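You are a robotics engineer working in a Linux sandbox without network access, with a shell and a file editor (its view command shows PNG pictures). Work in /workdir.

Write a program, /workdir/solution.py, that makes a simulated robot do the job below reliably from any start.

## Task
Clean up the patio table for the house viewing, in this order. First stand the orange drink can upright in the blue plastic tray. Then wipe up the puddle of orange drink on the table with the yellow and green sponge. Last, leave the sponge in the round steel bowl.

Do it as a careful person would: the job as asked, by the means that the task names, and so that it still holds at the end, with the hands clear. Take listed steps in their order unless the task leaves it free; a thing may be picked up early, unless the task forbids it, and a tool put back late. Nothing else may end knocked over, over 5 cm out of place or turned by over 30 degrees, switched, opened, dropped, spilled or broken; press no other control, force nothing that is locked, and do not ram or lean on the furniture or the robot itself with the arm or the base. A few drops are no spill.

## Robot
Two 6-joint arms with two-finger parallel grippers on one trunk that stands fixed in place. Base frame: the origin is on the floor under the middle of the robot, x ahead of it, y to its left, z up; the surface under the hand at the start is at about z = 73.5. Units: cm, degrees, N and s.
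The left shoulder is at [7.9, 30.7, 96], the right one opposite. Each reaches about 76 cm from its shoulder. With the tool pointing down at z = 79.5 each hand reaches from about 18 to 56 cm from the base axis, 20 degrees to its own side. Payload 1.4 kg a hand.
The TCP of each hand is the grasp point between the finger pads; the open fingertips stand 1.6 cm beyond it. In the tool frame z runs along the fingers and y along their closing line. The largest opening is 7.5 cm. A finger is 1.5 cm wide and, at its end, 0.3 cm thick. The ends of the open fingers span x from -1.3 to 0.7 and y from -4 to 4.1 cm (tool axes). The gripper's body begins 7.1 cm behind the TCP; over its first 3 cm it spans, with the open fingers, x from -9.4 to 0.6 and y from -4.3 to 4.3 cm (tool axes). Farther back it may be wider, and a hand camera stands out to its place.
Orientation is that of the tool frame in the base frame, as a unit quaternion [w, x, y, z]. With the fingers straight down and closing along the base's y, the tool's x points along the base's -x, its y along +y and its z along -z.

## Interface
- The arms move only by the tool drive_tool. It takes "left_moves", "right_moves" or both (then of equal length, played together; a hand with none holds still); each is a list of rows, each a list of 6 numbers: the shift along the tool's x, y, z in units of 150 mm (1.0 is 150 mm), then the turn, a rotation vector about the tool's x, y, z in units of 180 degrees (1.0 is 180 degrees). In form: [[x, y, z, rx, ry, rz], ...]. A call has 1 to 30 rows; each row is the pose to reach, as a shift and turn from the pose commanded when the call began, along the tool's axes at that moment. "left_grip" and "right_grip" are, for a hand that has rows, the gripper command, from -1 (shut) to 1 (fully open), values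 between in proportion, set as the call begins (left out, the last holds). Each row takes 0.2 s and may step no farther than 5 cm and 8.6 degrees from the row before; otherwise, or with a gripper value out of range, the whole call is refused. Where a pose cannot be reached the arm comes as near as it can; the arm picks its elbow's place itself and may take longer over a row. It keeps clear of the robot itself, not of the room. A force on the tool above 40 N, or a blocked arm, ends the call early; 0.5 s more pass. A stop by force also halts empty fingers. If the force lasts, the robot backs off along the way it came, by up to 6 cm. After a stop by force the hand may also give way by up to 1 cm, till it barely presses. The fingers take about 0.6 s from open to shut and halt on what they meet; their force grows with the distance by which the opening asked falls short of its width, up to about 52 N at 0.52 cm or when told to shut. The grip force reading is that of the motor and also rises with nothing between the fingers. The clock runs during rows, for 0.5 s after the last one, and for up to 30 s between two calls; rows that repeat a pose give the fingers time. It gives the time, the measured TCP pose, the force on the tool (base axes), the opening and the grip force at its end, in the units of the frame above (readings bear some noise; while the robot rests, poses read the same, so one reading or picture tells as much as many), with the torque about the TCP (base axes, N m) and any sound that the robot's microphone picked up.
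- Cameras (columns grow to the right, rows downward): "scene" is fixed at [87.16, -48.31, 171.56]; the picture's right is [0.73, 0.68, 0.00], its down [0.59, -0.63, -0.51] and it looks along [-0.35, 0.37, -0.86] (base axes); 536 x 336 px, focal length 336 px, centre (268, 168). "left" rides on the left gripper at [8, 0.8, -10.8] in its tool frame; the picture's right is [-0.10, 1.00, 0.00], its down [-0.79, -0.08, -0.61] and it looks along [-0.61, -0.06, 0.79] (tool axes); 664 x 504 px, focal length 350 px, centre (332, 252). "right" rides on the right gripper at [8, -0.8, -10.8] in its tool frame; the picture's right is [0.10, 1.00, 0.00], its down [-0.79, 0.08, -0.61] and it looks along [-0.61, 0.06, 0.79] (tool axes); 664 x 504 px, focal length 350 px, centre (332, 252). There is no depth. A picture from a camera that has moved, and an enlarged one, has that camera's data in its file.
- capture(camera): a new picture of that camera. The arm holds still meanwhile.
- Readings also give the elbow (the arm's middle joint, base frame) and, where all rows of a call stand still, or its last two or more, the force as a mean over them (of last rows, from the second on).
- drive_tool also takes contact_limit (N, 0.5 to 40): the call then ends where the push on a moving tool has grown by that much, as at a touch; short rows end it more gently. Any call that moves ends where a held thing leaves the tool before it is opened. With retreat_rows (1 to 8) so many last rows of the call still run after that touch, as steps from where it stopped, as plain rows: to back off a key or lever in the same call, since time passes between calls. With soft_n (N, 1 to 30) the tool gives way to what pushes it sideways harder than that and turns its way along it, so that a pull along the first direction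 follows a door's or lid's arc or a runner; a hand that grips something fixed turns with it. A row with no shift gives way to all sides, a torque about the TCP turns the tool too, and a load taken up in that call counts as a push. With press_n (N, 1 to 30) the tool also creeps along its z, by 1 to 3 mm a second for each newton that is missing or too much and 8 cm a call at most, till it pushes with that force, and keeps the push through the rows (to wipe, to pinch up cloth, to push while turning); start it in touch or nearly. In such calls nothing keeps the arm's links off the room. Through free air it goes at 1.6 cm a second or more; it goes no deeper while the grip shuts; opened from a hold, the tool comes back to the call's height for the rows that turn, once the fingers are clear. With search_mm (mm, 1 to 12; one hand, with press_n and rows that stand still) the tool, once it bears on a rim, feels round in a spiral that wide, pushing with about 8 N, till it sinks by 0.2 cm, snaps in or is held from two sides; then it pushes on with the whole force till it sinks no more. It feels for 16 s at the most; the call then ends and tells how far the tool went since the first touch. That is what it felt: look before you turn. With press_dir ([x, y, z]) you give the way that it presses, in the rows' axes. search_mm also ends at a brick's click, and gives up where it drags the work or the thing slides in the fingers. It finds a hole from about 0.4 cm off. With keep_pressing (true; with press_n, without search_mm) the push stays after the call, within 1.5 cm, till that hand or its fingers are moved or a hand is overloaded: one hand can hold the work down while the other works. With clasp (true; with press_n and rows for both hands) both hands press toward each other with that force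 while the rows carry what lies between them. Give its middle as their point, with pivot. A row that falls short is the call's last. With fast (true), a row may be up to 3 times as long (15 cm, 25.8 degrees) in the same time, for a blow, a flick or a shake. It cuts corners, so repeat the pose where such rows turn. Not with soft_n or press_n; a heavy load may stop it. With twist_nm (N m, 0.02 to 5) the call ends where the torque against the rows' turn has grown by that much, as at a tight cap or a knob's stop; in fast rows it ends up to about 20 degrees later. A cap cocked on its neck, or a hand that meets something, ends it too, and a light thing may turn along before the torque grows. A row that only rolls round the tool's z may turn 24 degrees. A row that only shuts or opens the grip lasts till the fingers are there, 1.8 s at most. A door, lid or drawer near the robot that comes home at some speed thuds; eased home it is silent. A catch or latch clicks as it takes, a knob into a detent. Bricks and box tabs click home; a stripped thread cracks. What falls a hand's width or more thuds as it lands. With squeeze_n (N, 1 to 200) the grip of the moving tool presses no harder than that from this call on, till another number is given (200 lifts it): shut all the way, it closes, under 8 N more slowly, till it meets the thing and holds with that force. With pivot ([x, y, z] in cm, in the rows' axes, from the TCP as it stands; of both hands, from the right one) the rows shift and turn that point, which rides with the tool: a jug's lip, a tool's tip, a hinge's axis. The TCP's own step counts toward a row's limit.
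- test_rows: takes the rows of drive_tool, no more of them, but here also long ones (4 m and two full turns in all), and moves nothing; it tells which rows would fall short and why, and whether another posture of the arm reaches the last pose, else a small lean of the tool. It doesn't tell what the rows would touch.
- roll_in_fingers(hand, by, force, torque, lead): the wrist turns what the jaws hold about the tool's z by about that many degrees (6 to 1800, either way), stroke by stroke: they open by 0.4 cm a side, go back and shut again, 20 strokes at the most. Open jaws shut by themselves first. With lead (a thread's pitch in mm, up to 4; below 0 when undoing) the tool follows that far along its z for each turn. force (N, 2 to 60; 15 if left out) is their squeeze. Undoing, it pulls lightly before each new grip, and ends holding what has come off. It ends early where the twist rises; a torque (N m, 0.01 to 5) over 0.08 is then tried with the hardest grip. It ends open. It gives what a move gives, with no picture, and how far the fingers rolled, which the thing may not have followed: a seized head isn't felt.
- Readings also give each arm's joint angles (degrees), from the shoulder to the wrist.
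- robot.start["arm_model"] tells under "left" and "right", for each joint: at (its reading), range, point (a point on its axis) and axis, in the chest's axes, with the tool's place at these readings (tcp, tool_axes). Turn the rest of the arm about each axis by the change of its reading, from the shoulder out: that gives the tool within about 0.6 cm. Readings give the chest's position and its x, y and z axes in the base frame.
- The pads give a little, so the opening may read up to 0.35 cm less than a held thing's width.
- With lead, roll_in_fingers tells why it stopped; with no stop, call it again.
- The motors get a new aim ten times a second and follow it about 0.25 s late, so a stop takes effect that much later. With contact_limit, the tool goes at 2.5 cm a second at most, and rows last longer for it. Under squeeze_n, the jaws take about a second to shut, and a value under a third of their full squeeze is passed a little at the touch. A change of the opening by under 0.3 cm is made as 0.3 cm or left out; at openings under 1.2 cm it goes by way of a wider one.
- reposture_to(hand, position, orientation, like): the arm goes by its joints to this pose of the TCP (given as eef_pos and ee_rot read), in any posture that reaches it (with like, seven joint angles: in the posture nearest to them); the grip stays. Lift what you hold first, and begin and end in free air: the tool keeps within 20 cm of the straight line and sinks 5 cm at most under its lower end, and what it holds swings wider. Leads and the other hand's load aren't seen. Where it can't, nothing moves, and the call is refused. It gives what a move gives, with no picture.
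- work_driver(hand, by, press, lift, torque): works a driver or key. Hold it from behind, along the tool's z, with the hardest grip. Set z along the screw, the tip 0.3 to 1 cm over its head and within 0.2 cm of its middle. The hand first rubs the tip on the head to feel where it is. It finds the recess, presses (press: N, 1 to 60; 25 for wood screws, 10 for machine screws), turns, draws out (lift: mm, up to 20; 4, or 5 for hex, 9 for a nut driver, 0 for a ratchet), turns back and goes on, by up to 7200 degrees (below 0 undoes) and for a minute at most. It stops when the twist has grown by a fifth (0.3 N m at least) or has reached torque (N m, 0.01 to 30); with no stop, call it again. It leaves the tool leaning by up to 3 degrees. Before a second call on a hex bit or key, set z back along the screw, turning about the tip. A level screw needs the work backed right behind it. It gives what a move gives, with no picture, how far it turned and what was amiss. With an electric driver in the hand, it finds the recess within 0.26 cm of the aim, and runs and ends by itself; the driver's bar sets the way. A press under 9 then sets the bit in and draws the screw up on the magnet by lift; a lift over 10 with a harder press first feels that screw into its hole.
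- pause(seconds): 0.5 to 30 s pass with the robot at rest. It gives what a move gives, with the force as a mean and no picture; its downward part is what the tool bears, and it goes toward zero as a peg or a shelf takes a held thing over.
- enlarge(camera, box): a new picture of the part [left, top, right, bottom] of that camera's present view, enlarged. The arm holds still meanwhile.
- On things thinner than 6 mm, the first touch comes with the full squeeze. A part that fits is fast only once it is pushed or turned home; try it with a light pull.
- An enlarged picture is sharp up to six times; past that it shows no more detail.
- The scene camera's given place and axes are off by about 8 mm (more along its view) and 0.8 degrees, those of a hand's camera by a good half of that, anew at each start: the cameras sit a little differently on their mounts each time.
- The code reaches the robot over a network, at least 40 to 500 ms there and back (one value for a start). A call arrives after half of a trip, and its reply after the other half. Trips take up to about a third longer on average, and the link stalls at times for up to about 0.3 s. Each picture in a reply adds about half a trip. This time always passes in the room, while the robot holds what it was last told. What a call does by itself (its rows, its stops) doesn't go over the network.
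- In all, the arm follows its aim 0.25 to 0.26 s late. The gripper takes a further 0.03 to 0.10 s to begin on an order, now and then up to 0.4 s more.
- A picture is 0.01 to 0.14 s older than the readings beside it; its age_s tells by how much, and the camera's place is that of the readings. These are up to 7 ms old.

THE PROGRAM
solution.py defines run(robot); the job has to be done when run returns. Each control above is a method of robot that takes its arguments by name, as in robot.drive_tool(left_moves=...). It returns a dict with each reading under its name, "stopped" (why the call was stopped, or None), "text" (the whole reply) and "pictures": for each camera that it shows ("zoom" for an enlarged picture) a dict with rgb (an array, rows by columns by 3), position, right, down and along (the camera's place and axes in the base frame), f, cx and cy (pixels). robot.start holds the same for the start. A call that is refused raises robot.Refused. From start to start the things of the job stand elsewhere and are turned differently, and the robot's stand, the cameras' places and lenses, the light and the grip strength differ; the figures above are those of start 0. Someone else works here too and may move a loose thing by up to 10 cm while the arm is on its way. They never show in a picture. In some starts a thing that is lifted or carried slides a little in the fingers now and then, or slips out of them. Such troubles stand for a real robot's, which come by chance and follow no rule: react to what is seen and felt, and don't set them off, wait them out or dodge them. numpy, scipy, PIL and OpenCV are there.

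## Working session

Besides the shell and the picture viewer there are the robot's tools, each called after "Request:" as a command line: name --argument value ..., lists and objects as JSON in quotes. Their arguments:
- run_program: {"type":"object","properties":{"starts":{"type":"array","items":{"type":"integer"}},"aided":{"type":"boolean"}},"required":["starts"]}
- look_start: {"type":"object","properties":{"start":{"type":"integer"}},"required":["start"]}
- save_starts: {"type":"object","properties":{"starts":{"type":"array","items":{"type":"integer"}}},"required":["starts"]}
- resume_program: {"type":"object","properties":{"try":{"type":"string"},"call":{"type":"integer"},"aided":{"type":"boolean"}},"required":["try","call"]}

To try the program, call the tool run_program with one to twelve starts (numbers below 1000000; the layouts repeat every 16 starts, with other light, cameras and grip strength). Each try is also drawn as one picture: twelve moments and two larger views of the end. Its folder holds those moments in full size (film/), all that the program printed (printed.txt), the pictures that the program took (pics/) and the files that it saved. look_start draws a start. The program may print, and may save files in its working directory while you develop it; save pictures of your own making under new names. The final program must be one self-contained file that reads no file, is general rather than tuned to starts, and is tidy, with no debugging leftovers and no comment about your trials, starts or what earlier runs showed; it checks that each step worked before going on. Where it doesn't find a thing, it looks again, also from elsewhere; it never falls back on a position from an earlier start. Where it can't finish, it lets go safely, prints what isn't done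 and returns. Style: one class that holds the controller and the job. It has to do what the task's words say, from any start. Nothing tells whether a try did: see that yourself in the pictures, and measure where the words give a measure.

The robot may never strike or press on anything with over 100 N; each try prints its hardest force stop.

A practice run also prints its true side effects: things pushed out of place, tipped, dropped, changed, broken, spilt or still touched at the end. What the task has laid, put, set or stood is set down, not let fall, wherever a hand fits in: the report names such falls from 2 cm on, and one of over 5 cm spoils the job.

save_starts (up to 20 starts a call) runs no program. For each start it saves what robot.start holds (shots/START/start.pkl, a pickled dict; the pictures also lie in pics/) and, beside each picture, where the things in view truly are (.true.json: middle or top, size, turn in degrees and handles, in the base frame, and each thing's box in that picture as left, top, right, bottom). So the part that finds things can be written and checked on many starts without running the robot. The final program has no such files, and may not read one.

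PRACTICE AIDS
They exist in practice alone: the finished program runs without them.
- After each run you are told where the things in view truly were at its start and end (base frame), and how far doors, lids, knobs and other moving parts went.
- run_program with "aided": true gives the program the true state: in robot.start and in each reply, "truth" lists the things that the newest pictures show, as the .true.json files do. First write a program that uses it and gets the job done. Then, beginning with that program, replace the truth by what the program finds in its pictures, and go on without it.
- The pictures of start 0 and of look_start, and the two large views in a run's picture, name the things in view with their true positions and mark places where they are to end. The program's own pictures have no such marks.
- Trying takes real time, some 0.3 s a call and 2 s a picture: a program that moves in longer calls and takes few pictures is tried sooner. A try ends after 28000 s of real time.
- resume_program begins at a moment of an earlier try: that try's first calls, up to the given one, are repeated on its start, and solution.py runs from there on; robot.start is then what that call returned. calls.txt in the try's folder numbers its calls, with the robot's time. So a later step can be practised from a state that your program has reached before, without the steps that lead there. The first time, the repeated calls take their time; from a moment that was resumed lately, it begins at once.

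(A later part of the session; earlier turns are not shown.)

```bash
cd /workdir; sed -n 331,640p src/job.py
```

```text
    def look(self, camera, things=tuple(POSTURES), around=None):
        """Take a picture and bring the things' places up to date. The view returned lists what it showed."""
        view = self.view(camera, around)
        view.found = set()
        for thing in things:
            slot, last, match = SLOTS[thing], self.known.get(thing), None
            self.cov[slot, slot] += np.array([0.1, 0.1, 0.3]) ** 2
            for kind in sorted(self.postures[thing], key=lambda kind: kind != last) * (not self.holder(thing)):
                if not match or match.moved or match.score < 1.15:
                    match = max(match, sighting(view, kind, self.state, self.cov, last), key=lambda fit: fit.score if fit else 0)
            if match:
                self.state[slot[2]] = match.yaw
                if match.moved:
                    self.state, self.cov = loosened(self.state, self.cov, thing, match.state[slot])
                self.state, self.cov = adjust(self.state, self.cov, view, match.edges, match.state, (4, 2, 1.5))
                self.known[thing] = match.kind
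                view.found.add(thing)
            if match and match.kind == "fallen can":
                self.lid = self.lid * (not match.moved) + (match.score - 0.85) * lid_vote(corrected(view, self.state), self.state[slot])
                self.state[slot[2]] += 180 * (self.lid @ heading(self.state[slot[2]]) < 0)
        self.doubted -= view.found
        return view

    def overviews(self):
        """Cameras in turn, each moved to where it sees a new part of the table."""
        yield "scene"
        for swing, pitch, reach in (WATCHING, (35, 0, 24), (0, 25, 34), (48, 25, 36), (20, 30, 46), (-15, 10, 28)):
            for hand in HANDS:
                if not self.arms[hand].held:
                    self.rest(hand, swing, pitch, reach)
                    yield hand
                    if swing > 25:
                        self.rest(hand)

    def require(self, *things):
        """Look for those things whose place is in doubt, from one place after another, till each has been seen."""
        cameras = enumerate(self.overviews())
        while missing := self.doubted.intersection(things):
            count, camera = next(cameras, (None, None))
            if not camera:
                raise RuntimeError(f"cannot find the {' or the '.join(sorted(missing))}")
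            if count == 1:
                self.known = {thing: kind for thing, kind in self.known.items() if thing not in missing}
            self.look(camera)

    def wet_spots(self, view, middle, reach):
        """Orange patches on the table in a view, the can and the sponge apart, and the points that it could see."""
        seen = corrected(view, self.state)
        for kind in self.known.values():
            seen.hidden = seen.hidden | stencil(view, outline_of(view, kind, 0, self.state), 3)
        return wet_patches(seen, middle, reach)

    def note_puddle(self, view):
        """Keep the fullest sight of the puddle so far."""
        for patch in self.wet_spots(view, [58, 0], 42)[0] if "can" not in self.doubted else ():
            compact = len(patch) / 16 > 0.6 * area(hull_of(patch[:, :2])) and np.ptp(patch, axis=0).max() < 25
            if compact and len(patch) > (200 if self.puddle is None else 0.85 * len(self.puddle)):
                self.puddle = self.wet = patch

    def survey(self):
        """Find all the things and the puddle. The table is taken to reach as far as they do."""
        self.withdraw()
        for count, camera in enumerate(self.overviews()):
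            self.note_puddle(self.look(camera))
            if count >= 2 and not self.doubted and self.puddle is not None:
                self.ground = hull_of(np.vstack([self.puddle, *map(self.body, self.known)])[:, :2])
                return
        raise RuntimeError(f"cannot find the {' or the '.join(sorted(self.doubted) or ['puddle'])}")

    def close_in(self, hand, thing, pose_for):
        """Go to the pose that pose_for gives and look, till the thing is where that pose took it to be."""
        for _ in range(4):
            expected = self.place(thing).copy()
            self.travel(hand, *pose_for())
            self.settle(hand)
            if thing not in self.look(hand, [thing]).found:
                raise RuntimeError(f"the {thing} is not where it was")
            shift = self.shift_since(thing, expected)
            if shift < 1.5:
                return
            if shift > 4:
                break
        raise RuntimeError(f"the {thing} has been moved")

    def inspect(self, hand, middle, pitch, back, up):
        """Look from a pose in which a hand's camera has a place on the table before the fingertips."""
        middle, obstacles = np.r_[middle[:2], TABLE], self.obstacles()
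        for more, swerve in itertools.product((*range(0, 25, 4), -8, -16, -24), SWERVES):
            yaw = bearing(hand, middle) + swerve
            pose = middle - (back + more / 2) * heading(yaw) + up * UP, tool_axes(yaw, pitch + more)
            if self.fits(hand, *pose, obstacles, margin=2):
                self.travel(hand, *pose)
                break
        return self.look(hand)

    def approach(self, hand, thing, *vantage):
        """Make sure from near that a thing is about where, and as, the plan for it has it."""
        place, kind = self.place(thing).copy(), self.known[thing]
        if thing not in self.inspect(hand, place, *vantage).found:
            raise RuntimeError(f"the {thing} is not where it was")
        if self.known[thing] != kind or self.shift_since(thing, place) > 5:
            raise RuntimeError(f"the {thing} has been moved")

    # ------------------------------------------------------------ the can

    @staticmethod
    def can_height(pitch):
        """How high to take the can for the camera to clear the table."""
        return max(7.6, 3.25 - tool_axes(0, pitch)[2] @ BODY_BALLS[-1, :3])

    def can_grasp(self, hand, pitch, pose):
        """The grasp on the standing can at this pitch that swerves least, as (tcp, axes), or None."""
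        tcp, obstacles = placed(self.can_height(pitch) * UP, pose), self.obstacles(but=["can"])
        for swerve in SWERVES:
            rot = tool_axes(bearing(hand, tcp) + swerve, pitch)
            if all(self.fits(hand, tcp + shift, rot, obstacles, margin=1.2) for shift in (0, -6.5 * rot[:, 2], 4 * UP)):
                return tcp, rot
        return None

    def can_landing(self, hand, pitch, height=None):
        """The pose that stands the can most safely in the tray, as (risk, tcp, axes). The risk is infinite if there is none."""
        obstacles, height = self.obstacles(but=["can"]), height or self.can_height(pitch)
        for risk, length, width, tilt, swerve, stretch in LANDINGS:
            foot = placed(np.array([length, width, TRAY_FLOOR]), self.place("tray"))
            yaw, lean = bearing(hand, foot) + swerve, math.radians(tilt)
            tcp = foot + (height * math.cos(lean) + 2.7 * math.sin(lean)) * UP - height * math.sin(lean) * heading(yaw)
            if np.linalg.norm((tcp - BASES[hand])[:2]) < 44 + 33 * math.sin(math.radians(pitch + tilt)):
                rot = tool_axes(yaw, pitch + tilt)
                if all(self.reaches(hand, tcp + up * UP, rot, stretch) for up in (0, 8)) and self.intrusion(tcp, rot, obstacles, margin=0.8) <= 0:
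                    return risk, tcp, rot
        return math.inf, None, None

    def plan_can(self, hands=HANDS):
        """The hand and the pitch that serve best both for taking the can and for standing it in the tray."""
        best = (math.inf, None, None)
        for pitch, hand in itertools.product(PITCHES["can"], hands):
            cost = abs(pitch - 40) / 12 + self.staleness("can", hand, pitch)
            grasp = cost < best[0] and self.can_grasp(hand, pitch, self.place("can"))
            if grasp:
                cost += abs(joints(hand, *grasp)[4]) / 25 + min(self.can_landing(hand, pitch)[0], 25)
                best = min(best, (cost, hand, pitch))
        if best[1] is None:
            raise RuntimeError("the can cannot be reached")
        return best[1:]

    def seize_can(self, hand, pitch, find):
        """Close in on the grasp that find gives, from above first, and take the can."""
        def grasp(back, height=0):
            found = find()
            if not found:
                raise RuntimeError("the can has no room round it")
            return np.maximum(found[0] - back * found[1][:, 2], [-np.inf, -np.inf, TABLE + height]), found[1]

        self.close_in(hand, "can", lambda: grasp(7, 14))
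        self.close_in(hand, "can", lambda: grasp(6.5))
        self.slide(hand, *grasp(5))
        self.settle(hand, 0.6, 0.25)
        self.slide(hand, *grasp(0), pace=1.0)
        self.settle(hand, 0.6)
        self.take(hand, "can", pitch, 35, (5.7, 7.0))
        return hand

    def pick_can(self):
        hand, pitch = self.plan_can()
        self.tried.append(("can", hand, pitch))
        self.rest(OTHER[hand], *WATCHING)
        if self.can_landing(hand, pitch)[0] < math.inf:
            self.inspect(hand, self.place("tray"), 38, 14, 20)
        self.approach(hand, "can", 30, 8, 17)
        hand, pitch = self.plan_can([hand])
        return self.seize_can(hand, pitch, lambda: self.can_grasp(hand, pitch, self.place("can")))

    def can_hold(self, hand, hold, kind, pose):
        """One of the holds on the can as it stands or lies at a pose, as (tcp, axes), or None."""
        lean, obstacles = math.radians(hold[0]), self.obstacles(but=["can"])
        if kind == "can":
            middle, axis = placed(5.75 * UP, pose), UP
            sides = [-heading(bearing(hand, pose) + 1.6 * swerve) for swerve in SWERVES]
        else:
            middle, axis = placed(3.3 * UP, pose), heading(pose[2])
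            sides = [turn(0.4 * swerve * axis) @ UP for swerve in SWERVES]
        for side in sides:
            along, across = -math.cos(lean) * side - math.sin(lean) * axis, hold[1] * np.cross(side, axis)
            tcp, rot = middle + axis + 0.4 * side, np.c_[np.cross(across, along), across, along]
            if (tcp[2] + FINGER_BALLS[:, :3] @ rot[2] - FINGER_BALLS[:, 3]).min() > TABLE + 0.4 and all(
                    self.fits(hand, tcp + shift, rot, obstacles, margin=0.4, fingers=not self.over_tray(pose))
                    for shift in (0, -6.5 * along, 4 * UP)):
                return tcp, rot
        return None

    def better_place(self, hand, hold, near):
        """Where this hold can stand the fallen can up, or else lay it for a better hold, as (posture, tcp, axes), or None."""
        for spot in self.free_spots(5.5, near) if hold[0] > 20 else ():
            found = self.can_hold(hand, hold, "can", spot)
            if found and any(self.can_grasp(taker, 45, spot) for taker in HANDS):
                return "can", *found
        for spot, yaw in itertools.product(self.free_spots(7.5, near)[:60:2], range(0, 360, 30)):
            pose = np.r_[spot[:2], yaw]
            found = self.can_hold(hand, hold, "fallen can", pose)
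            if found and any(all(self.can_hold(taker, better, "fallen can", pose + error) for error in ([2, 0, 15], [-2, 0, -15]))
                             for taker in HANDS for better in HOLDS[:4]):
                return "fallen can", *found
        return None

    def pick_fallen_can(self):
        self.approach(self.nearer_hand("can"), "can", 15, 6, 17)
        for hold, hand in sorted(itertools.product(HOLDS, HANDS), key=lambda way: self.staleness("can", way[1], way[0])):
            pose = self.place("can")
            if all(self.can_hold(hand, hold, "fallen can", pose + error) for error in ([0.7, 0, 5], [-0.7, 0, -5])) and self.better_place(hand, hold, pose):
                self.tried.append(("can", hand, hold))
                self.rest(OTHER[hand], *WATCHING)
                return self.seize_can(hand, hold, lambda: self.can_hold(hand, hold, "fallen can", self.place("can")))
        raise RuntimeError("the fallen can cannot be reached")

    def right_can(self, hand):
        """Put down the can that was picked up lying, upright if this hold allows it."""
        held = self.arms[hand].held
        kind, tcp, rot = self.better_place(hand, held.pitch, self.tool(hand)[0]) or (held.kind, *held.origin)
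        held.height = tcp[2] - TABLE
        self.put_down(hand, tcp, rot)
        self.known["can"] = kind
        raise RuntimeError("the fallen can has been put down for a better grip")

    def check_seat(self, hand):
        """If the can has slid in the fingers, take it anew; where it can't be put down for that, allow for the slide."""
        held = self.arms[hand].held
        down = -held.origin[1][2]
        drop, tilt = slippage(held.view, self.view(hand), held.points, down)
        print('      SEAT', round(drop, 1), tilt)  # DEBUG
        if drop + abs(tilt) / 12 > 1:
            risk = self.can_landing(hand, held.pitch, held.height)[0]
            held.points, held.height, held.view = held.points + drop * down, held.height + drop, self.view(hand)
            self.regrip(hand, lambda taker, pitch: self.can_landing(taker, pitch)[0] < risk + 1)

    def hover_over(self, hand, thing, landing):
        """Carry the held thing to above its landing in the tray or bowl, checked with the other cameras. Gives the landing."""
        def carry(until):
            risk, tcp, rot = landing()
            if risk == math.inf:
                raise RuntimeError(f"the {thing} is out of reach")
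            self.travel(hand, tcp + CARRY_HEIGHT * UP, rot, pace=CARRY_PACE, until=until)
            return tcp, rot

        for _ in range(4):
            if self.holder("can"):
                carry(until="rise")
                self.check_seat(hand)
                self.look("scene", [thing])
            expected, pose = self.place(thing).copy(), carry(until="above")
            for camera in ("scene", OTHER[hand]):
                self.look(camera, [thing])
            if self.shift_since(thing, expected) < 1.5:
                return pose
        raise RuntimeError(f"the {thing} has been moved")

    def stand_can_in_tray(self):
        hand = self.holder("can")
        if not hand:
            self.require("tray", "can")
            if self.can_is_in_tray():
                return
            hand = self.pick_can() if self.known["can"] == "can" else self.pick_fallen_can()
        held = self.arms[hand].held
        if held.kind == "fallen can":
            self.right_can(hand)
        risk = self.can_landing(hand, held.pitch, held.height)[0]
        if risk > 8:
            self.regrip(hand, lambda taker, pitch: self.can_landing(taker, pitch)[0] < min(risk - 5, 15))
        if self.set_down(hand, *self.hover_over(hand, "tray", lambda: self.can_landing(hand, held.pitch, held.height))) > 3.5:
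            raise RuntimeError("the can came down on the tray's rim")
        self.let_go(hand)
        tcp, rot = self.aimed(hand)
        self.slide(hand, tcp - 7 * rot[:, 2] + UP, rot)
        self.inspect(hand, self.place("can"), 30, 10, 20)
        self.require("can")
        if not self.can_is_in_tray():
            raise RuntimeError("the can does not stand in the tray")

    def over_tray(self, point):
        return outside(hull_of(placed(slab(18, 12, 1, 0), self.place("tray"))[:, :2]), point[:2]) < 0

    def can_is_in_tray(self):
        return self.known["can"] == "can" and self.over_tray(self.place("can"))

    # ------------------------------------------------------------ the sponge

    @staticmethod
    def sponge_height(pitch):
        return 1.1 + 1.6 * math.cos(math.radians(pitch))

    def sponge_grasp(self, hand, pitch, pose):
        """The grasp across the sponge's width at this pitch, as (tcp, axes), or None."""
        tcp, obstacles = placed(self.sponge_height(pitch) * UP, pose), self.obstacles(but=["sponge"])
        radial = bearing(hand, tcp)
        swerve = (pose[2] - radial + 90) % 180 - 90
        for yaw in (radial + swerve, radial + swerve - math.copysign(180, swerve)):
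            rot = tool_axes(yaw, pitch)
            if all(self.fits(hand, tcp - back * rot[:, 2], rot, obstacles) for back in (0, 9)):
                return tcp, rot
        return None

    def sponge_drag(self, hand, pitch):
        """The shortest pull with the fingertips that brings the sponge within grasp, as (first tcp, last tcp, axes), or None.

        They press on it behind its middle, where it doesn't tip.
        """
        pose, obstacles, size = self.place("sponge"), self.obstacles(but=["sponge"]), SHAPES[self.known["sponge"]][0].max(0)
        radial, sides = bearing(hand, pose), np.array([heading(pose[2]), heading(pose[2] + 90)])
        for length, swerve in itertools.product(range(6, 31, 3), SWERVES):
```

```bash
cd /workdir; sed -n 641,930p src/job.py
```

```text
            way = -heading(radial + swerve)
            shifts = np.linspace(0, length, 1 + length // 3)[:, None] * way
            swept = np.vstack([self.body("sponge")[:20] + shift for shift in shifts[1:]])
            if any(outside(footprint, swept[:, :2]).min() < 1 for footprint, _ in obstacles):
                continue
            if not all(self.sponge_grasp(hand, pitch, pose + (length - short) * way) for short in (0, 2.5)):
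                continue
            touch = placed((size[2] - 0.15) * UP, pose) - ((sides @ way) * [0.6, 0.42 * size[1]]) @ sides
            for roll, lean in itertools.product((0, 80, -80), range(20, 75, 5)):
                rot = tool_axes(radial, lean, roll)
                path = touch - rot @ [0.6, 0, 1.8] + shifts
                if all(self.reaches(hand, tcp + 2 * UP, rot) and self.fits(hand, tcp - UP, rot, obstacles, margin=0.6) for tcp in path):
                    return path[0], path[-1], rot
        return None

    def strokes(self, hand, pitch, spots):
        """Overlapping sideways strokes over the spots, as (share covered, axes, ends of each stroke)."""
        obstacles, height = self.obstacles(but=["sponge"]), self.sponge_height(pitch)
        sponge = SimpleNamespace(points=(SHAPES["sponge"][0] - height * UP) @ tool_axes(0, pitch))
        best = (0, None, [])
        for swerve in SWERVES:
            yaw = bearing(hand, spots.mean(0)) + swerve
            forward, sideways, rot = heading(yaw), heading(yaw + 90), tool_axes(yaw, pitch)
            u, v = spots @ forward, spots @ sideways
            spare = max(0, np.ptp(u) - 5)
            covered, ends = np.zeros(len(spots), bool), []
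            for lane in (u.min() + u.max()) / 2 + np.linspace(-spare / 2, spare / 2, 1 + math.ceil(spare / 4)):
                under = abs(u - lane) < 4
                if not under.any():
                    continue
                marks = np.arange(v[under].min() - 2, v[under].max() + 2.5)
                stops = [lane * forward + mark * sideways + (TABLE + height) * UP for mark in marks]
                free = [self.fits(hand, stop, rot, obstacles, held=sponge, margin=0.8) for stop in stops]
                run = max((list(group) for ok, group in itertools.groupby(range(len(free)), free.__getitem__) if ok), key=len, default=[])
                if len(run) >= 2:
                    covered |= under & (v > marks[run[0]] - 2) & (v < marks[run[-1]] + 2)
                    ends.append((stops[run[0]], stops[run[-1]]))
            if covered.mean() > best[0]:
                best = covered.mean(), rot, ends
            if covered.all():
                break
        return best

    def bowl_landing(self, hand, pitch):
        """The pose that lays the sponge in the bowl, as (risk, tcp, axes). The risk is infinite if there is none."""
        middle = placed(np.zeros(3), self.place("bowl"))
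        others, everything = self.obstacles(but=["bowl", "sponge"]), self.obstacles(but=["sponge"])
        for tilt, short, swerve in itertools.product((0, -8, 8, -16, 16, 24, 32), (0, 1), SWERVES):
            yaw = bearing(hand, middle) + swerve
            height = BOWL_FLOOR + self.sponge_height(pitch) + 4 * abs(math.sin(math.radians(tilt)))
            tcp, rot = middle - short * heading(yaw) + height * UP, tool_axes(yaw, pitch + tilt)
            clear = self.fits(hand, tcp, rot, others) and self.intrusion(tcp, rot, everything, margin=0.5, fingers=False) <= 0
            if clear and self.reaches(hand, tcp + 8 * UP, rot):
                return abs(tilt) / 16, tcp, rot
        return math.inf, None, None

    def plan_sponge(self, spots, hands=HANDS):
        """The hand and the pitch that serve best for taking the sponge, wiping the spots and reaching the bowl."""
        best = (math.inf, None, None)
        for pitch, hand in itertools.product(PITCHES["sponge"], hands):
            cost = pitch / 20 + self.staleness("sponge", hand, pitch)
            if cost < best[0]:
                cost += min(self.bowl_landing(hand, pitch)[0], 6)
            if cost < best[0] and not self.sponge_grasp(hand, pitch, self.place("sponge")):
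                drag = self.sponge_drag(hand, pitch)
                cost += 1.7 + np.linalg.norm(drag[1] - drag[0]) / 15 + abs(drag[2][2, 1]) if drag else math.inf
            if cost < best[0] and spots is not None:
                cost += 40 * (1 - self.strokes(hand, pitch, spots)[0])
            if cost < best[0]:
                best = cost, hand, pitch
        if best[1] is None:
            raise RuntimeError("the sponge cannot be reached")
        return best[1:]

    def drag_sponge(self, hand, pitch):
        """Press on the sponge and draw it nearer."""
        def drag():
            found = self.sponge_drag(hand, pitch)
            if not found:
                raise RuntimeError("the sponge cannot be drawn nearer")
            return found

        def above():
            start, _, rot = drag()
            return start - 7 * rot[:, 2] + UP, rot

        self.close_in(hand, "sponge", above)
        start, end, rot = drag()
        self.set_fingers(hand, 2.5 if abs(rot[2, 1]) < 0.1 else 0.3)
        self.slide(hand, start + 2 * UP, rot)
        self.settle(hand)
        self.slide(hand, start - 0.4 * UP, rot, pace=0.6, push=-DRAGGING_FORCE * UP)
        length = np.linalg.norm(end - start)
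        for tcp in np.linspace(start, end, 2 + int(length / 6))[1:]:
            self.slide(hand, tcp - 0.4 * UP, rot, pace=1.0, push=DRAGGING_FORCE * (0.6 * (end - start) / length - UP))
            if self.tool(hand)[0][2] < tcp[2] - 1.5:
                break
        self.state[SLOTS["sponge"][:2]] += (self.tool(hand)[0] - start)[:2]
        self.cov[SLOTS["sponge"], SLOTS["sponge"]] += np.array([4, 4, 30]) ** 2
        self.slide(hand, tcp + 4 * UP, rot)
        self.set_fingers(hand, 7.5)

    def pick_sponge(self, spots):
        self.require("sponge", "bowl")
        hand, pitch = self.plan_sponge(spots)
        self.tried.append(("sponge", hand, pitch))
        self.rest(OTHER[hand], *WATCHING)
        if spots is self.puddle:
            self.note_puddle(self.inspect(hand, spots.mean(0), 5, 3, 20))
            spots = self.puddle
        self.approach(hand, "sponge", 15, 8, 18)
        for _ in range(4):
            hand, pitch = self.plan_sponge(spots, [hand])
            if self.sponge_grasp(hand, pitch, self.place("sponge")):
                break
            self.drag_sponge(hand, pitch)
            if "sponge" not in self.inspect(hand, self.place("sponge"), 15, 8, 18).found:
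                raise RuntimeError("the sponge is not where it was drawn to")

        def grasp(back):
            found = self.sponge_grasp(hand, pitch, self.place("sponge"))
            if not found:
                raise RuntimeError("the sponge is out of reach")
            return found[0] - back * found[1][:, 2], found[1]

        self.close_in(hand, "sponge", lambda: grasp(9))
        for _ in range(3):
            self.slide(hand, *grasp(3.6))
            self.settle(hand)
            self.look(hand, ["sponge"])
            self.slide(hand, *grasp(3.3))
            self.settle(hand, 0.6, 0.2)
            self.slide(hand, *grasp(0), pace=1.0)
            self.settle(hand)
            self.look(hand, ["sponge"])
            tcp, rot = self.tool(hand)
            if abs((placed(2.5 * UP, self.place("sponge")) - tcp) @ rot[:, 1]) < 0.45:
                break
        self.take(hand, "sponge", pitch, 8, (1.6, 6.6))
        return hand

    def wipe(self, hand, spots):
        """Rub the sponge over the spots, to and fro. Tells whether it could reach any."""
        share, rot, strokes = self.strokes(hand, self.arms[hand].held.pitch, spots)
        if share < 0.5:
            self.regrip(hand, lambda taker, pitch: self.strokes(taker, pitch, spots)[0] > share + 0.3)
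        if not strokes:
            return False
        self.travel(hand, strokes[0][0] + CARRY_HEIGHT * UP, rot, pace=2.0)
        self.settle(hand, 0.6)
        self.slide(hand, strokes[0][0], rot, pace=1.0)
        at = strokes[0][0]
        for stop in [stop for first, last in strokes for stop in (first, last, first)]:
            way = (stop - at) / max(np.linalg.norm(stop - at), 1)
            self.slide(hand, stop - 0.4 * UP, rot, push=WIPING_FORCE * (0.5 * way - UP))
            at = stop
        self.slide(hand, at + CARRY_HEIGHT * UP, rot)
        return True

    def step_aside(self, hand, spots):
        """Hold the sponge just above that free part of the table where the arm hides these spots least."""
        held, obstacles = self.arms[hand].held, self.obstacles()
        line_of_sight = cKDTree(np.linspace(spots.mean(0), self.robot.start["pictures"]["scene"]["position"], 50))
        poses = [(spot + (held.height + CARRY_HEIGHT) * UP, tool_axes(bearing(hand, spot), held.pitch))
                 for spot in self.free_spots(5, spots.mean(0))]
        poses = [pose for pose in poses if self.fits(hand, *pose, obstacles, held=held)]

        def clearance(pose):
            return min(15, line_of_sight.query([pose[0], *arm_pose(hand, joints(hand, *pose))[2]])[0].min())

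        self.travel(hand, *max(poses, key=clearance, default=(held.origin[0] + CARRY_HEIGHT * UP, held.origin[1])), pace=2.0)

    def remains(self, hand):
        """The wet spots that the cameras see where the puddle was."""
        middle, outline = self.puddle.mean(0), hull_of(self.puddle[:, :2])
        spots, unseen = [np.zeros((0, 3))], self.puddle
        self.rest(OTHER[hand], *WATCHING)
        for _ in range(3):
            self.step_aside(hand, unseen)
            for camera in ("scene", OTHER[hand]):
                view = self.look(camera, ["tray", "can", "bowl"], middle + ring(16, 0) if camera == "scene" else None)
                patches, shown = self.wet_spots(view, middle, 16)
                spots += [patch for patch in patches if outside(outline, patch[:, :2]).min() < 4]
                if len(shown) and len(unseen):
                    unseen = unseen[cKDTree(shown).query(unseen)[0] > 0.5]
            if len(unseen) < 0.02 * len(self.puddle):
                break
        return np.vstack(spots)

    def wipe_puddle(self):
        self.postures["can"] = ["can"]
        hand = self.holder("sponge") or self.pick_sponge(self.wet)
        for count in range(4):
            if not self.wipe(hand, self.wet):
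                break
            left = self.remains(hand)
            if len(left) <= 10 * count:
                return
            self.wet = left
        print("Not done: some of the puddle is left.")

    def sponge_is_in_bowl(self, hand):
        """Whether a look into the bowl from above shows enough of the sponge's colours."""
        view = corrected(self.inspect(hand, self.place("bowl"), 5, 4, 22), self.state)
        middle = placed((BOWL_FLOOR + 3) * UP, self.place("bowl"))
        cells = np.stack(np.meshgrid(*[np.arange(-7, 7, 0.25)] * 2, 0), -1).reshape(-1, 3)
        pixels = project(view, middle + cells[np.linalg.norm(cells, axis=1) < 7])
        return (sample(colour_masks(view, "sponge")[0], pixels) * visible(view, pixels)).sum() / 16 > 10

    def leave_sponge_in_bowl(self):
        self.require("bowl")
        hand = self.holder("sponge")
        if not hand:
            if self.sponge_is_in_bowl(self.nearer_hand("bowl")):
                return
            hand = self.pick_sponge(None)
        held = self.arms[hand].held
        if self.bowl_landing(hand, held.pitch)[0] == math.inf:
            self.regrip(hand, lambda taker, pitch: self.bowl_landing(taker, pitch)[0] < math.inf)
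        if self.set_down(hand, *self.hover_over(hand, "bowl", lambda: self.bowl_landing(hand, held.pitch))) > 2.5:
            raise RuntimeError("the sponge came down on the bowl's rim")
        self.let_go(hand)
        tcp, rot = self.aimed(hand)
        self.slide(hand, tcp - 2 * rot[:, 2] + 6 * UP, rot)
        if not self.sponge_is_in_bowl(hand):
            raise RuntimeError("the sponge is not in the bowl")

    # ------------------------------------------------------------ the whole

    def holder(self, thing):
        return next((hand for hand, arm in self.arms.items() if arm.held and arm.held.thing == thing), None)

    def nearer_hand(self, thing):
        return min(HANDS, key=lambda hand: np.linalg.norm(BASES[hand][:2] - self.place(thing)[:2]))

    def staleness(self, thing, hand, pitch):
        """What it costs to repeat a way of taking a thing that has gone wrong before."""
        pitches = [tried[2] for tried in self.tried if tried[:2] == (thing, hand)]
        return sum(0.5 + (earlier == pitch) for earlier in pitches[2:])

    def recover(self):
        """After a mishap: back off, keeping what is still held, and look at the table again."""
        for hand, arm in self.arms.items():
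            if not (arm.held and self.gripping(hand)) and (arm.held or self.reading[hand + "_grip_width"] < 7.3):
                self.let_go(hand)
            tcp, rot = self.aimed(hand)
            if tcp[2] < TABLE + 16:
                self.slide(hand, tcp + (CARRY_HEIGHT * UP if arm.held else 2 * UP - 7 * rot[:, 2]), rot)
        self.doubted = set(POSTURES)
        for hand, arm in self.arms.items():
            if not arm.held:
                self.rest(hand)
        for camera in itertools.islice(self.overviews(), 3):
            self.look(camera)

    def attempt(self, action):
        try:
            action()
            return True
        except (RuntimeError, self.robot.Refused) as mishap:
            print(f"{action.__name__.replace('_', ' ')}: {mishap}")
            return False

    def put_back(self):
        """Set down whatever is still held where it was taken from."""
        for hand, arm in self.arms.items():
            if arm.held:
                self.put_down(hand, *arm.held.origin)

    def withdraw(self):
        for hand in HANDS:
            self.rest(hand)

    def run(self):
        steps = [self.survey, self.stand_can_in_tray, self.wipe_puddle, self.leave_sponge_in_bowl]
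        while steps:
            for _ in range(10):
                if self.attempt(steps[0]):
                    break
                self.attempt(self.recover)
            else:
                print("Not done: " + ", ".join(step.__name__.replace("_", " ") for step in steps) + ".")
                self.attempt(self.put_back)
                break
            steps.pop(0)
        self.attempt(self.withdraw)


def run(robot):
    TableClearer(robot).run()
```

```bash
cd /workdir; cat dev/debug.py; cat dev/fmc.py; cat dev/fake.py; cat dev/o.sh; cat dev/ed.py
```

```text
# ======== development wrapper ========
import sys, pickle, time, traceback
np.set_printoptions(precision=1, suppress=True, linewidth=220)
_NAMES = {'drink can': 'can', 'blue plastic tray': 'tray', 'sponge': 'sponge', 'dog bowl': 'bowl'}
class _Spy:
    def __init__(s, r): s.r = r; s.start = r.start; s.Refused = r.Refused; s.log = [('start', {}, r.start)]; s.truth = {}; s.n = 0; s.upd(r.start)
    def upd(s, o):
        for t in o.get('truth', []):
            k = _NAMES.get(t['name'])
            if k:
                yaw = t.get('yaw', 0)
                if 'corners' in t:
                    c = np.array(t['corners'])[:, :2]; a, b = c[1] - c[0], c[2] - c[1]; d = a if np.linalg.norm(a) > np.linalg.norm(b) else b; yaw = np.degrees(np.arctan2(d[1], d[0]))
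                new = np.array([*t['centre'][:2], yaw, t['centre'][2], t.get('tilt', 0)])
                s.truth[k] = new
    def __getattr__(s, name):
        def f(**k):
            s.n += 1; o = getattr(s.r, name)(**k); s.upd(o)
            s.log.append((name, k, {a: b for a, b in o.items() if a != 'pictures'}))
            for c, p in o.get('pictures', {}).items(): s.last_pic = p
            ex = [l for l in o['text'].split('\n') if name not in ('capture', 'enlarge') and not l.startswith(('t:', 'left_', 'right_', 'chest', 'left joints', 'right joints'))]
            if ex: print('      !!', s.n, ex)
            return o
        return f
class _Dbg(TableClearer):
    def send(s, hand, poses, **k):
        try: super().send(hand, poses, **k)
        finally:
            o = s.reading; a = s.arms[hand]; m = s.measured(hand); g = arm_pose(hand, a.aim)
            who = '/'.join(f.name for f in traceback.extract_stack()[-6:-1] if f.name not in ('follow', 'send', 'attempt', 'run', '<lambda>'))[-48:]
            tr = s.robot.truth.get(a.held.thing) if a.held else s.robot.truth.get('sponge') if 'drag' in who else None
            print(f'{s.robot.n:3d} t{o["t"]:.0f} {hand[0]} {who}', 'at', s.tool(hand)[0], 'err', m[0] - g[0], 'dq', joints(hand, *m) - a.aim, 'g', o[hand + '_grip_width'], o[hand + '_grasp_force'], 'Fz', o[hand + '_ft_force'][2], *(('held', tr[[0, 1, 3]] - s.tool(hand)[0], tr[4]) if tr is not None else ()))
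    def look(s, camera, *a, **k):
        before = (s.state.copy(), s.cov.copy(), dict(s.known)); t = time.process_time()
        v = super().look(camera, *a, **k)
        print(f'{s.robot.n:3d} LOOK {camera} {time.process_time()-t:.1f}s', *[f'{s.known[k]}:{s.place(k)}' + (f'e{(s.place(k) - s.robot.truth[k][:3])[:2]}' if k in s.robot.truth else '') for k in sorted(v.found)], 'cam', s.state[SLOTS[camera]])
        if camera in HANDS:
            for k in v.found & {'can', 'sponge'}:
                tcp, rot = s.tool(camera); a, b = corrected(v, before[0]), None; t0, r0 = arm_pose(camera, v.angles + before[0][SLOTS[camera]][8:])[:2]
                h = (2.6 if k == 'sponge' else tcp[2] - TABLE) * UP
                if np.linalg.norm((s.place(k) - tcp)[:2]) < 9 and tcp[2] < 88: print('      REL', k, 'before', ((placed(h, before[0][SLOTS[k]]) - t0) @ r0).round(2).tolist(), 'after', ((placed(h, s.place(k)) - tcp) @ rot).round(2).tolist(), 'radial', round(abs(rot[:, 1] @ heading(bearing(camera, tcp))), 1))
        best = {}
        for n in v.notes:
            k = n.split()[0]; sc = float(n.split('sc')[1].split()[0])
            if k not in best or sc > best[k][0]: best[k] = sc, n
        print('        ', ' | '.join(b[1] for b in best.values()))
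        im = np.ascontiguousarray(np.asarray(s.robot.last_pic['rgb'])).copy(); raw = cv2.imencode('.png', im)[1]
        im[(cv2.morphologyEx(v.hidden, cv2.MORPH_GRADIENT, np.ones((2, 2))) > 0)] = (255, 0, 0)
        for th, k in s.known.items():
            for part in range(len(SHAPES[k])): cv2.polylines(im, [np.clip(outline_of(v, k, part, s.state), -9999, 9999).astype(np.int32)], True, (0, 255, 0) if th in v.found else (255, 0, 255), 1)
        cv2.imwrite(f'v{s.robot.n:03d}_{camera}.jpg', im[..., ::-1])
        s.views.append(dict(n=s.robot.n, raw=raw, before=before, after=(s.state.copy(), dict(s.known)), truth=dict(s.robot.truth), hidden=cv2.imencode('.png', v.hidden)[1], puddle=s.puddle, meta={a: b for a, b in vars(v).items() if a not in ('hsv', 'log', 'hidden', 'orange', 'paint')}))
        return v
    def wet_spots(s, view, middle, reach):
        r = super().wet_spots(view, middle, reach); print('      WET', [(round(len(p) / 16, 1), p.mean(0)[:2]) for p in r[0]][:8]); return r
    def note_puddle(s, view):
        super().note_puddle(view); print('      PUD', None if s.puddle is None else len(s.puddle) // 16)
def _wrap(name):
    def f(s, *a, **k):
        t = time.process_time(); r = getattr(TableClearer, name)(s, *a, **k); print('   PLAN', name, r, f'{time.process_time()-t:.1f}s'); return r
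    setattr(_Dbg, name, f)
for _n in ('plan_can', 'plan_sponge', 'set_down'): _wrap(_n)
def _topple(job, spy):
    job.survey()
    for _ in range(4):
        if job.attempt(job.pick_can): break
        job.attempt(job.recover)
    hand = job.holder('can'); held = job.arms[hand].held; rng = np.random.default_rng(int(abs(spy.start['left_eef_pos'][0]) * 1000))
    goal = (job.place('tray') + job.tool(hand)[0]) / 2 + rng.normal(0, 4, 3); tcp0, rot0 = job.tool(hand)
    for spot, az in itertools.product(job.free_spots(6, goal), rng.uniform(0, 360, 4)):
        if any(outside(f, (spot + 11 * heading(az))[:2]) < 3 for f, _ in job.obstacles()) or (spot + 12 * heading(az))[0] < 38: continue
        lean = turn(38 * heading(az + 90)); rot = lean @ tool_axes(bearing(hand, spot), held.pitch); tcp = spot + lean @ (held.height * UP) + 2.4 * UP
        if job.fits(hand, tcp, rot, job.obstacles()) and job.fits(hand, tcp - 8 * rot[:, 2] + 3 * UP, rot, job.obstacles()): break
    job.travel(hand, tcp + UP, rot, pace=2.0); job.slide(hand, tcp, rot, push=-3 * UP); job.let_go(hand); job.slide(hand, tcp - 8 * rot[:, 2] + 5 * UP, rot)
    job.reading = spy.pause(seconds=3); spy.az = az; print('TOPPLED', hand, spot[:2], 'az', round(az))
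    job.recover(); print('TRUTH', spy.truth['can'])
def _views(job, spy):
    for hand in HANDS:
        job.known['can'] = 'fallen can'; job.state, job.cov = loosened(job.state, job.cov, 'can', [*spy.truth['can'][:2], spy.az]); job.cov[6:9, 6:9] = np.diag([2, 2, 400])
        for v in ((15, 6, 19), (5, 0, 14)): job.attempt(lambda: job.inspect(hand, job.place('can'), *v))
        job.rest(hand)
def _shot(job, spy, hand, tag):
    held, job.arms[hand].held = job.arms[hand].held, None
    v = job.view(hand); job.arms[hand].held = held
    job.views.append(dict(n=spy.n, tag=tag, raw=cv2.imencode('.png', np.asarray(spy.last_pic['rgb']))[1], state=job.state.copy(), tool=job.tool(hand), truth=dict(spy.truth), hidden=cv2.imencode('.png', v.hidden)[1], held=held and dict(vars(held)), meta={a: b for a, b in vars(v).items() if a not in ('hsv', 'log', 'hidden', 'orange', 'paint')}))
    cv2.imwrite(f's{spy.n:03d}_{tag}.jpg', np.asarray(spy.last_pic['rgb'])[..., ::-1])
def _seat(job, spy):
    job.survey(); rng = np.random.default_rng(int(abs(spy.start['left_eef_pos'][0]) * 1000)); slide = job.slide; first = [1]
    def hooked(hand, *a, **k):
        if job.arms[hand].held and first: first.pop(); _shot(job, spy, hand, 'ref')
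        slide(hand, *a, **k)
    job.slide = hooked
    for _ in range(4):
        if job.attempt(job.pick_can): break
        job.attempt(job.recover)
    hand = job.holder('can'); held = job.arms[hand].held; _shot(job, spy, hand, 'lift'); tcp, rot = held.origin
    job.slide(hand, tcp + 6 * UP, turn([0, 0, 25]) @ rot); _shot(job, spy, hand, 'turned')
    for d, a in ((0.7, 0), (1.5, rng.uniform(-8, 8)), (2.8, rng.uniform(-8, 8))):
        job.set_down(hand, tcp, rot); job.let_go(hand); tcp, rot = held.origin[0] + d * UP, held.origin[1] @ turn([0, a, 0])
        job.slide(hand, tcp, rot); job.settle(hand, 0.3); job.set_fingers(hand, 0, 35); job.send(hand, [job.arms[hand].command] * 2)
        print('SEAT', held.pitch, d, round(a, 1), (job.tool(hand)[0] - held.origin[0]).round(2), turn_between(held.origin[1], job.tool(hand)[1]).round(1))
        job.arms[hand].held = held; job.slide(hand, tcp + 2.5 * UP, turn([0, 0, rng.uniform(-20, 20)]) @ rot, pace=0.8); _shot(job, spy, hand, f'd{d}')
    job.set_down(hand, tcp, rot); job.let_go(hand)
def _dropper(job, spy, relift):
    travel = job.travel; rng = np.random.default_rng(int(abs(spy.start['left_eef_pos'][0]) * 1000)); todo = [1]
    def hooked(hand, tcp, rot, **k):
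        if not (todo and job.holder('can') and k.get('until') == 'above' and any(f.name == 'hover_over' for f in traceback.extract_stack())): return travel(hand, tcp, rot, **k)
        todo.pop(); path = job.route(hand, tcp, rot, **k); share = 1 if relift else rng.uniform(0.2, 0.85); n = max(1, int(share * len(path))); job.follow(hand, path[:n])
        t = job.tool(hand)[0]; print('DROP at', round(share, 2), t, 'gap to rim', outside(hull_of(job.body('tray')[:, :2]), t[:2]).round(1), 'foot', (t[2] - TABLE - job.arms[hand].held.height).round(1))
        job.reading = spy.drive_tool(**{hand + '_moves': [[0] * 6] * 3, hand + '_grip': 6.9 / 3.75 - 1})
        if relift:
            held = job.arms[hand].held; job.let_go(hand); job.reading = spy.pause(seconds=2); job.look('scene'); print('TRUTH', spy.truth['can'])
            t = np.r_[spy.truth['can'][:2], tcp[2] - CARRY_HEIGHT]; job.slide(hand, t + 6 * UP, rot); job.settle(hand, 0.5, 0.2); job.slide(hand, t, rot, pace=0.8); job.settle(hand)
            job.take(hand, 'can', held.pitch, 35, (5.7, 7)); job.set_down(hand, t, rot); job.let_go(hand); job.slide(hand, t - 7 * rot[:, 2] + UP, rot); raise KeyError
        job.reading = spy.pause(seconds=0.5); raise RuntimeError('dropped')
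    job.travel = hooked
def run(robot):
    out = sys.stdout; sys.stdout = open('out.txt', 'w', buffering=1); spy = _Spy(robot); job = _Dbg(spy); job.views = []
    try:
        if MODE == 'sponge': job.survey(); job.attempt(lambda: job.pick_sponge(job.puddle))
        elif MODE == 'seat': _seat(job, spy)
        elif MODE in ('drop', 'relift'):
            _dropper(job, spy, MODE == 'relift'); job.wipe_puddle = job.leave_sponge_in_bowl = lambda: None; job.run()
        elif MODE == 'dropsee':
            _dropper(job, spy, False); job.survey()
            for _ in range(4):
                job.attempt(job.stand_can_in_tray); job.attempt(job.recover)
                if 'DROP' in open('out.txt').read(): break
            print('TRUTH', spy.truth['can'], job.known.get('can'), job.place('can'), job.doubted)
        elif MODE == 'fall': _topple(job, spy); _views(job, spy)
        elif MODE == 'right': _topple(job, spy); job.survey = job.wipe_puddle = job.leave_sponge_in_bowl = lambda: None; job.run()
        elif MODE == 'can': job.wipe_puddle = job.leave_sponge_in_bowl = lambda: None; job.run()
        else: job.run()
    except Exception: traceback.print_exc(file=sys.stdout)
    finally:
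        pickle.dump(dict(log=spy.log[1:], views=job.views), open('log.pkl', 'wb')); sys.stdout.close(); sys.stdout = out
        print(''.join(l for l in open('out.txt') if l[0] not in ' 0123456789')[-500:], end='')
# kinematic dry run from fallen cans: fmc.py N
from fake import *
from collections import Counter
def case(a):
    s,i=a;rng=np.random.default_rng([s,i]);L,P=base(s);inside=i%4==0
    for _ in range(500):
        if inside:
            p=np.r_[placed(np.array([rng.uniform(-4,4),rng.uniform(-3,3),0]),L['tray'])[:2],rng.uniform(0,360)];b=placed(SHAPES['fallen can'][0],p)
            if outside(hull_of(placed(slab(20,14,1,0),L['tray'])[:,:2]),b[:,:2]).max()<0: break
        else:
            p=np.r_[L['can'][:2]+rng.uniform(0.1,.7)*(L['tray']-L['can'])[:2]+rng.normal(0,6,2),rng.uniform(0,360)];b=placed(SHAPES['fallen can'][0],p)
            if b[:,0].min()>27 and all(outside(hull_of(placed(SHAPES[o][0],L[o])[:,:2]),b[:,:2]).min()>-.3 for o in L if o!='can'): break
    L['can']=p;f=Fake(L,P,{},rng);f.post['can']='fallen can';f.check_seat=lambda h:0;f.view=lambda h:0;f.wipe_puddle=f.leave_sponge_in_bowl=lambda:0;out=io.StringIO();t=time.process_time()
    lg=f.let_go
    def let_go(hand):
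        h=f.arms[hand].held;t,r=f.tool(hand);lg(hand)
        if h and h.kind=='fallen can':
            q=t+h.points@r.T;ax=q[-36:].mean(0)-q[:36].mean(0);up=ax[2]>10;f.post['can']='can' if up else 'fallen can';f.T['can']=np.r_[q.mean(0)[:2],np.degrees(np.arctan2(ax[1],ax[0]))]
            if not up and abs(ax[2])>1 or abs(q[:,2].min()-TABLE)>.3: f.log.append(f'badpose {ax} {q[:,2].min()}')
            f.log.append('U' if up else 'L')
    f.let_go=let_go
    with contextlib.redirect_stdout(out): f.run()
    o=out.getvalue();r=min(np.hypot(*(p[:2]-c[:2])) for c in BASES.values());gap=outside(hull_of(placed(SHAPES['tray'][0],L['tray'])[:,:2]),b[:,:2]).min()
    return s,i,inside,'Not done' not in o,''.join(x for x in f.log if x in 'UL'),sorted({x for x in f.log if x not in 'UL'}),r,gap,time.process_time()-t,o.split('\n')[-3:-2]
if __name__=='__main__':
    with Pool(2) as p: R=p.map(case,[(s,i) for s in range(16) for i in range(int(sys.argv[1]))],1)
    for ins in (0,1):
        print('tray' if ins else 'table',Counter((r[3],r[4]) for r in R if r[2]==ins))
    print('fails',*[f'{r[0]}.{r[1]}:r{r[6]:.0f}g{r[7]:.0f}' for r in R if not r[3] and not r[2]])
    print(Counter(' '.join(x.split()[:2])+' '+x.split('/')[-2] if '/' in x else x for r in R for x in r[5]).most_common(12)); print('time',np.percentile([r[8] for r in R],[50,90,100]))
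# kinematic dry run of the whole logic on perturbed / random layouts: fake.py N mode
from plan import *
from multiprocessing import Pool
import io,contextlib,traceback,pickle,os
START=load(0)
class Fake(TableClearer):
    def __init__(s,L,puddle,moves,rng):
        super().__init__(SimpleNamespace(start=START,Refused=ValueError,reposture_to=lambda **k:s.reading,pause=lambda **k:s.reading))
        s.reading={k:v for k,v in START.items() if k!='pictures'};s.T={k:v.copy() for k,v in L.items()};s.P=puddle;s.moves=moves;s.log=[];s.calls=0;s.rows=0;s.post={k:k for k in L};s.inhand={};s.wetleft=puddle
    def send(s,hand,poses,**o):
        s.calls+=1;s.rows+=len(poses);s.arms[hand].command=poses[-1];a=s.arms[hand]
        t,r,_=arm_pose(hand,a.aim);q=Rotation.from_matrix(r).as_quat();s.reading[hand+'_eef_pos']=t;s.reading[hand+'_ee_rot']=np.roll(q,1)
        if hand+'_grip' in o:
            w=(o[hand+'_grip']+1)*3.75;near=[k for k in ('can','sponge') if np.linalg.norm(s.T[k][:2]-t[:2])<(1.5 if s.post[k]!='fallen can' else 5)]
            if w==0 and near: s.reading[hand+'_grip_width']={'can':6.4,'sponge':5}[near[0]];s.reading[hand+'_grasp_force']=5;s.inhand[hand]=near[0]
            else:
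                if hand in s.inhand: k=s.inhand.pop(hand);s.T[k]=s.place(k).copy();s.post[k]=s.known.get(k,k)
                s.reading[hand+'_grip_width']=w;s.reading[hand+'_grasp_force']=0
    def follow(s,hand,path,push=(0,0,0)):
        a=s.arms[hand];who='/'.join(f.name for f in traceback.extract_stack()[-5:-1])
        path=np.array(path);over=np.maximum(path-JOINT_LIMITS[1],JOINT_LIMITS[0]-path).max(0)
        if over.max()>0: s.log.append(f'limit q{over.argmax()+1} {over.max():.0f} {who}')
        if not 'route' in who and len(path)>1 and abs(np.diff(np.vstack([a.aim,path]),axis=0)).max()>25: s.log.append(f'jump {who}')
        mine=np.vstack([skeleton(hand,q) for q in path]);d=cKDTree(mine).query(skeleton(OTHER[hand],s.arms[OTHER[hand]].aim))[0].min()
        if d<14: s.log.append(f'arms {d:.0f} {who}')
        if min(np.linalg.norm((t+r@BODY_BALLS[-1,:3]-BASES[hand])[:2]) for t,r,_ in (arm_pose(hand,q) for q in path))<9.5: s.log.append(f'body {who}')
        super().follow(hand,path,push)
    def set_down(s,hand,tcp,rot): s.slide(hand,tcp,rot);return 0
    def look(s,camera,things=tuple(POSTURES),around=None):
        v=SimpleNamespace(found=set())
        for k in things:
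            if not s.holder(k): s.state[SLOTS[k]]=s.T[k];s.known[k]=s.post[k];v.found.add(k)
        s.doubted-=v.found;return v
    def approach(s,hand,thing,*a):
        if thing in s.moves: s.T[thing]=s.moves.pop(thing)
        return super().approach(hand,thing,*a)
    def drag_sponge(s,hand,pitch): super().drag_sponge(hand,pitch);s.T['sponge']=s.place('sponge').copy()
    def note_puddle(s,view): s.puddle=s.wet=s.P
    def wipe(s,hand,spots):
        if not super().wipe(hand,spots): return False
        _,rot,st=s.strokes(hand,s.arms[hand].held.pitch,spots);f=np.cross(rot[:,1],UP);w=s.wetleft
        for a,b in st:
            v=(w-a)@rot[:,1];w=w[~((abs((w-a)@f)<4.3)&(v>-2.4)&(v<np.linalg.norm(b-a)+2.4))]
        s.wetleft=w;return True
    def remains(s,hand): s.rest(OTHER[hand],*WATCHING);s.step_aside(hand,s.puddle);return s.wetleft
    def sponge_is_in_bowl(s,hand): s.inspect(hand,s.place('bowl'),5,4,22);return np.linalg.norm((s.T['sponge']-s.T['bowl'])[:2])<4
def base(s):
    f=f'/tmp/lay{s}.pkl'
    if not os.path.exists(f):
        for q in (s+16,s):
            j=job_for(q);v=j.look('scene');L={k:v for k,v in layout(s).items() if k in POSTURES}
            for k in POSTURES: j.state[SLOTS[k]]=L[k];j.known[k]=k
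            j.doubted=set();j.note_puddle(v)
            if j.puddle is not None: break
        pickle.dump((L,j.puddle),open(f,'wb'))
    return pickle.load(open(f,'rb'))
def ok(L,P,k,pose):
    b=placed(SHAPES[k][0],pose)[:,:2];r=min(np.hypot(*(pose[:2]-c[:2])) for c in BASES.values())
    return b[:,0].min()>26 and r<{'can':70,'sponge':71,'tray':78,'bowl':62}[k] and all(outside(hull_of(placed(SHAPES[o][0],L[o])[:,:2]),b).min()>1 and outside(hull_of(b),L[o][:2])>0 for o in L if o!=k) and outside(hull_of(b),P[:,:2]).min()>0
def one(a):
    s,i,mode=a;rng=np.random.default_rng([s,i]);L,P=base(s);moves={}
    if mode=='shuffle':
        P=P+np.r_[rng.uniform(-6,4),rng.uniform(-15,15),0]
        for _ in range(2):
          for k in L:
            for _ in range(200):
                p=L[k]+np.r_[rng.uniform(-9,9),rng.uniform(-15,15),rng.uniform(-90,90)]
                if ok(L,P,k,p): L[k]=p;break
    else:
        for k in ('can','sponge'):
            for _ in range(50):
                p=L[k]+heading(rng.uniform(0,360))*rng.uniform(5,10)+[0,0,rng.uniform(-20,20)]
                if ok(L,P,k,p): moves[k]=p;break
    desc=f"{s}.{i} "+' '.join(f'{k[:3]}{moves.get(k,L[k]).round().astype(int).tolist()}' for k in L).replace(', ',',')+f' pud{P.mean(0)[:2].round().astype(int).tolist()}'
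    j=Fake(L,P,moves,rng);o=io.StringIO();t=time.time()
    try:
        with contextlib.redirect_stdout(o): j.run()
    except Exception: o.write('CRASH '+traceback.format_exc()[-400:])
    msgs=[l.split(': ',1)[-1] if not l.startswith('Not') else l for l in o.getvalue().split('\n') if l and 'has been moved' not in l]
    return desc,list(dict.fromkeys(msgs+j.log)),time.time()-t,j.calls
if __name__=='__main__':
    for s in range(16): base(s)
    A=[(s,i,sys.argv[2]) for s in range(16) for i in range(int(sys.argv[1]))] if len(sys.argv)<4 else [(*map(int,a.split('.')),sys.argv[2]) for a in sys.argv[3:]]
    with Pool(2) as p: R=p.map(one,A,1)
    for d,m,t,c in R:
        if m: print(d,f'{t:.0f}s',' | '.join(m)[:330])
    print(len(R),'runs',sum(any(x.startswith(('Not','CRASH')) for x in m) for d,m,t,c in R),'failed')
#!/bin/bash
# usage: o.sh run from to  -> compact log lines between call numbers
awk -v a=${2:-0} -v b=${3:-9999} '{ if ($1 ~ /^[0-9]+$/) n=$1; if (n>=a && n<=b) print }' runs/$1/out.txt | grep -v '^         [a-z]* m' | sed -E 's/ dq \[[^]]*\]//; s/ Fz [-0-9.]+//; s/ +/ /g; s/\[ /[/g; s/ \]/]/g; s/array//g; s/(stand_can_in_tray|wipe_puddle|leave_sponge_in_bowl)\///' | cut -c1-${W:-200}
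import re
class Ed:
    def __init__(s,p): s.p=p; s.s=open(p).read()
    def sub(s,a,b,cnt=1):
        assert s.s.count(a)>=1, a
        s.s=s.s.replace(a,b,cnt)
    def _find(s,name):
        m=re.search(r'^    (@staticmethod\n    )?def '+name+r'\(self.*?(?=^    def \w+\(self|^    @static|^    # ---|^def |\Z)',s.s,re.S|re.M) or re.search(r'^    @staticmethod\n    def '+name+r'\(.*?(?=^    def \w+\(self|^    @static|^    # ---|^def |\Z)',s.s,re.S|re.M); assert m,name
        return m
    def func(s,name,new):
        m=s._find(name); s.s=s.s[:m.start()]+(new.strip('\n')+'\n\n' if new else '')+s.s[m.end():]
    def after(s,name,new):
        m=s._find(name); s.s=s.s[:m.end()]+new.strip('\n')+'\n\n'+s.s[m.end():]
    def top(s,name,new):
        m=re.search(r'^def '+name+r'\(.*?(?=^def |^# |^[A-Za-z]|\Z)',s.s,re.S|re.M); assert m,name
        s.s=s.s[:m.start()]+(new.strip('\n')+'\n\n\n' if new else '')+s.s[m.end():]
    def save(s): open(s.p,'w').write(s.s)
```

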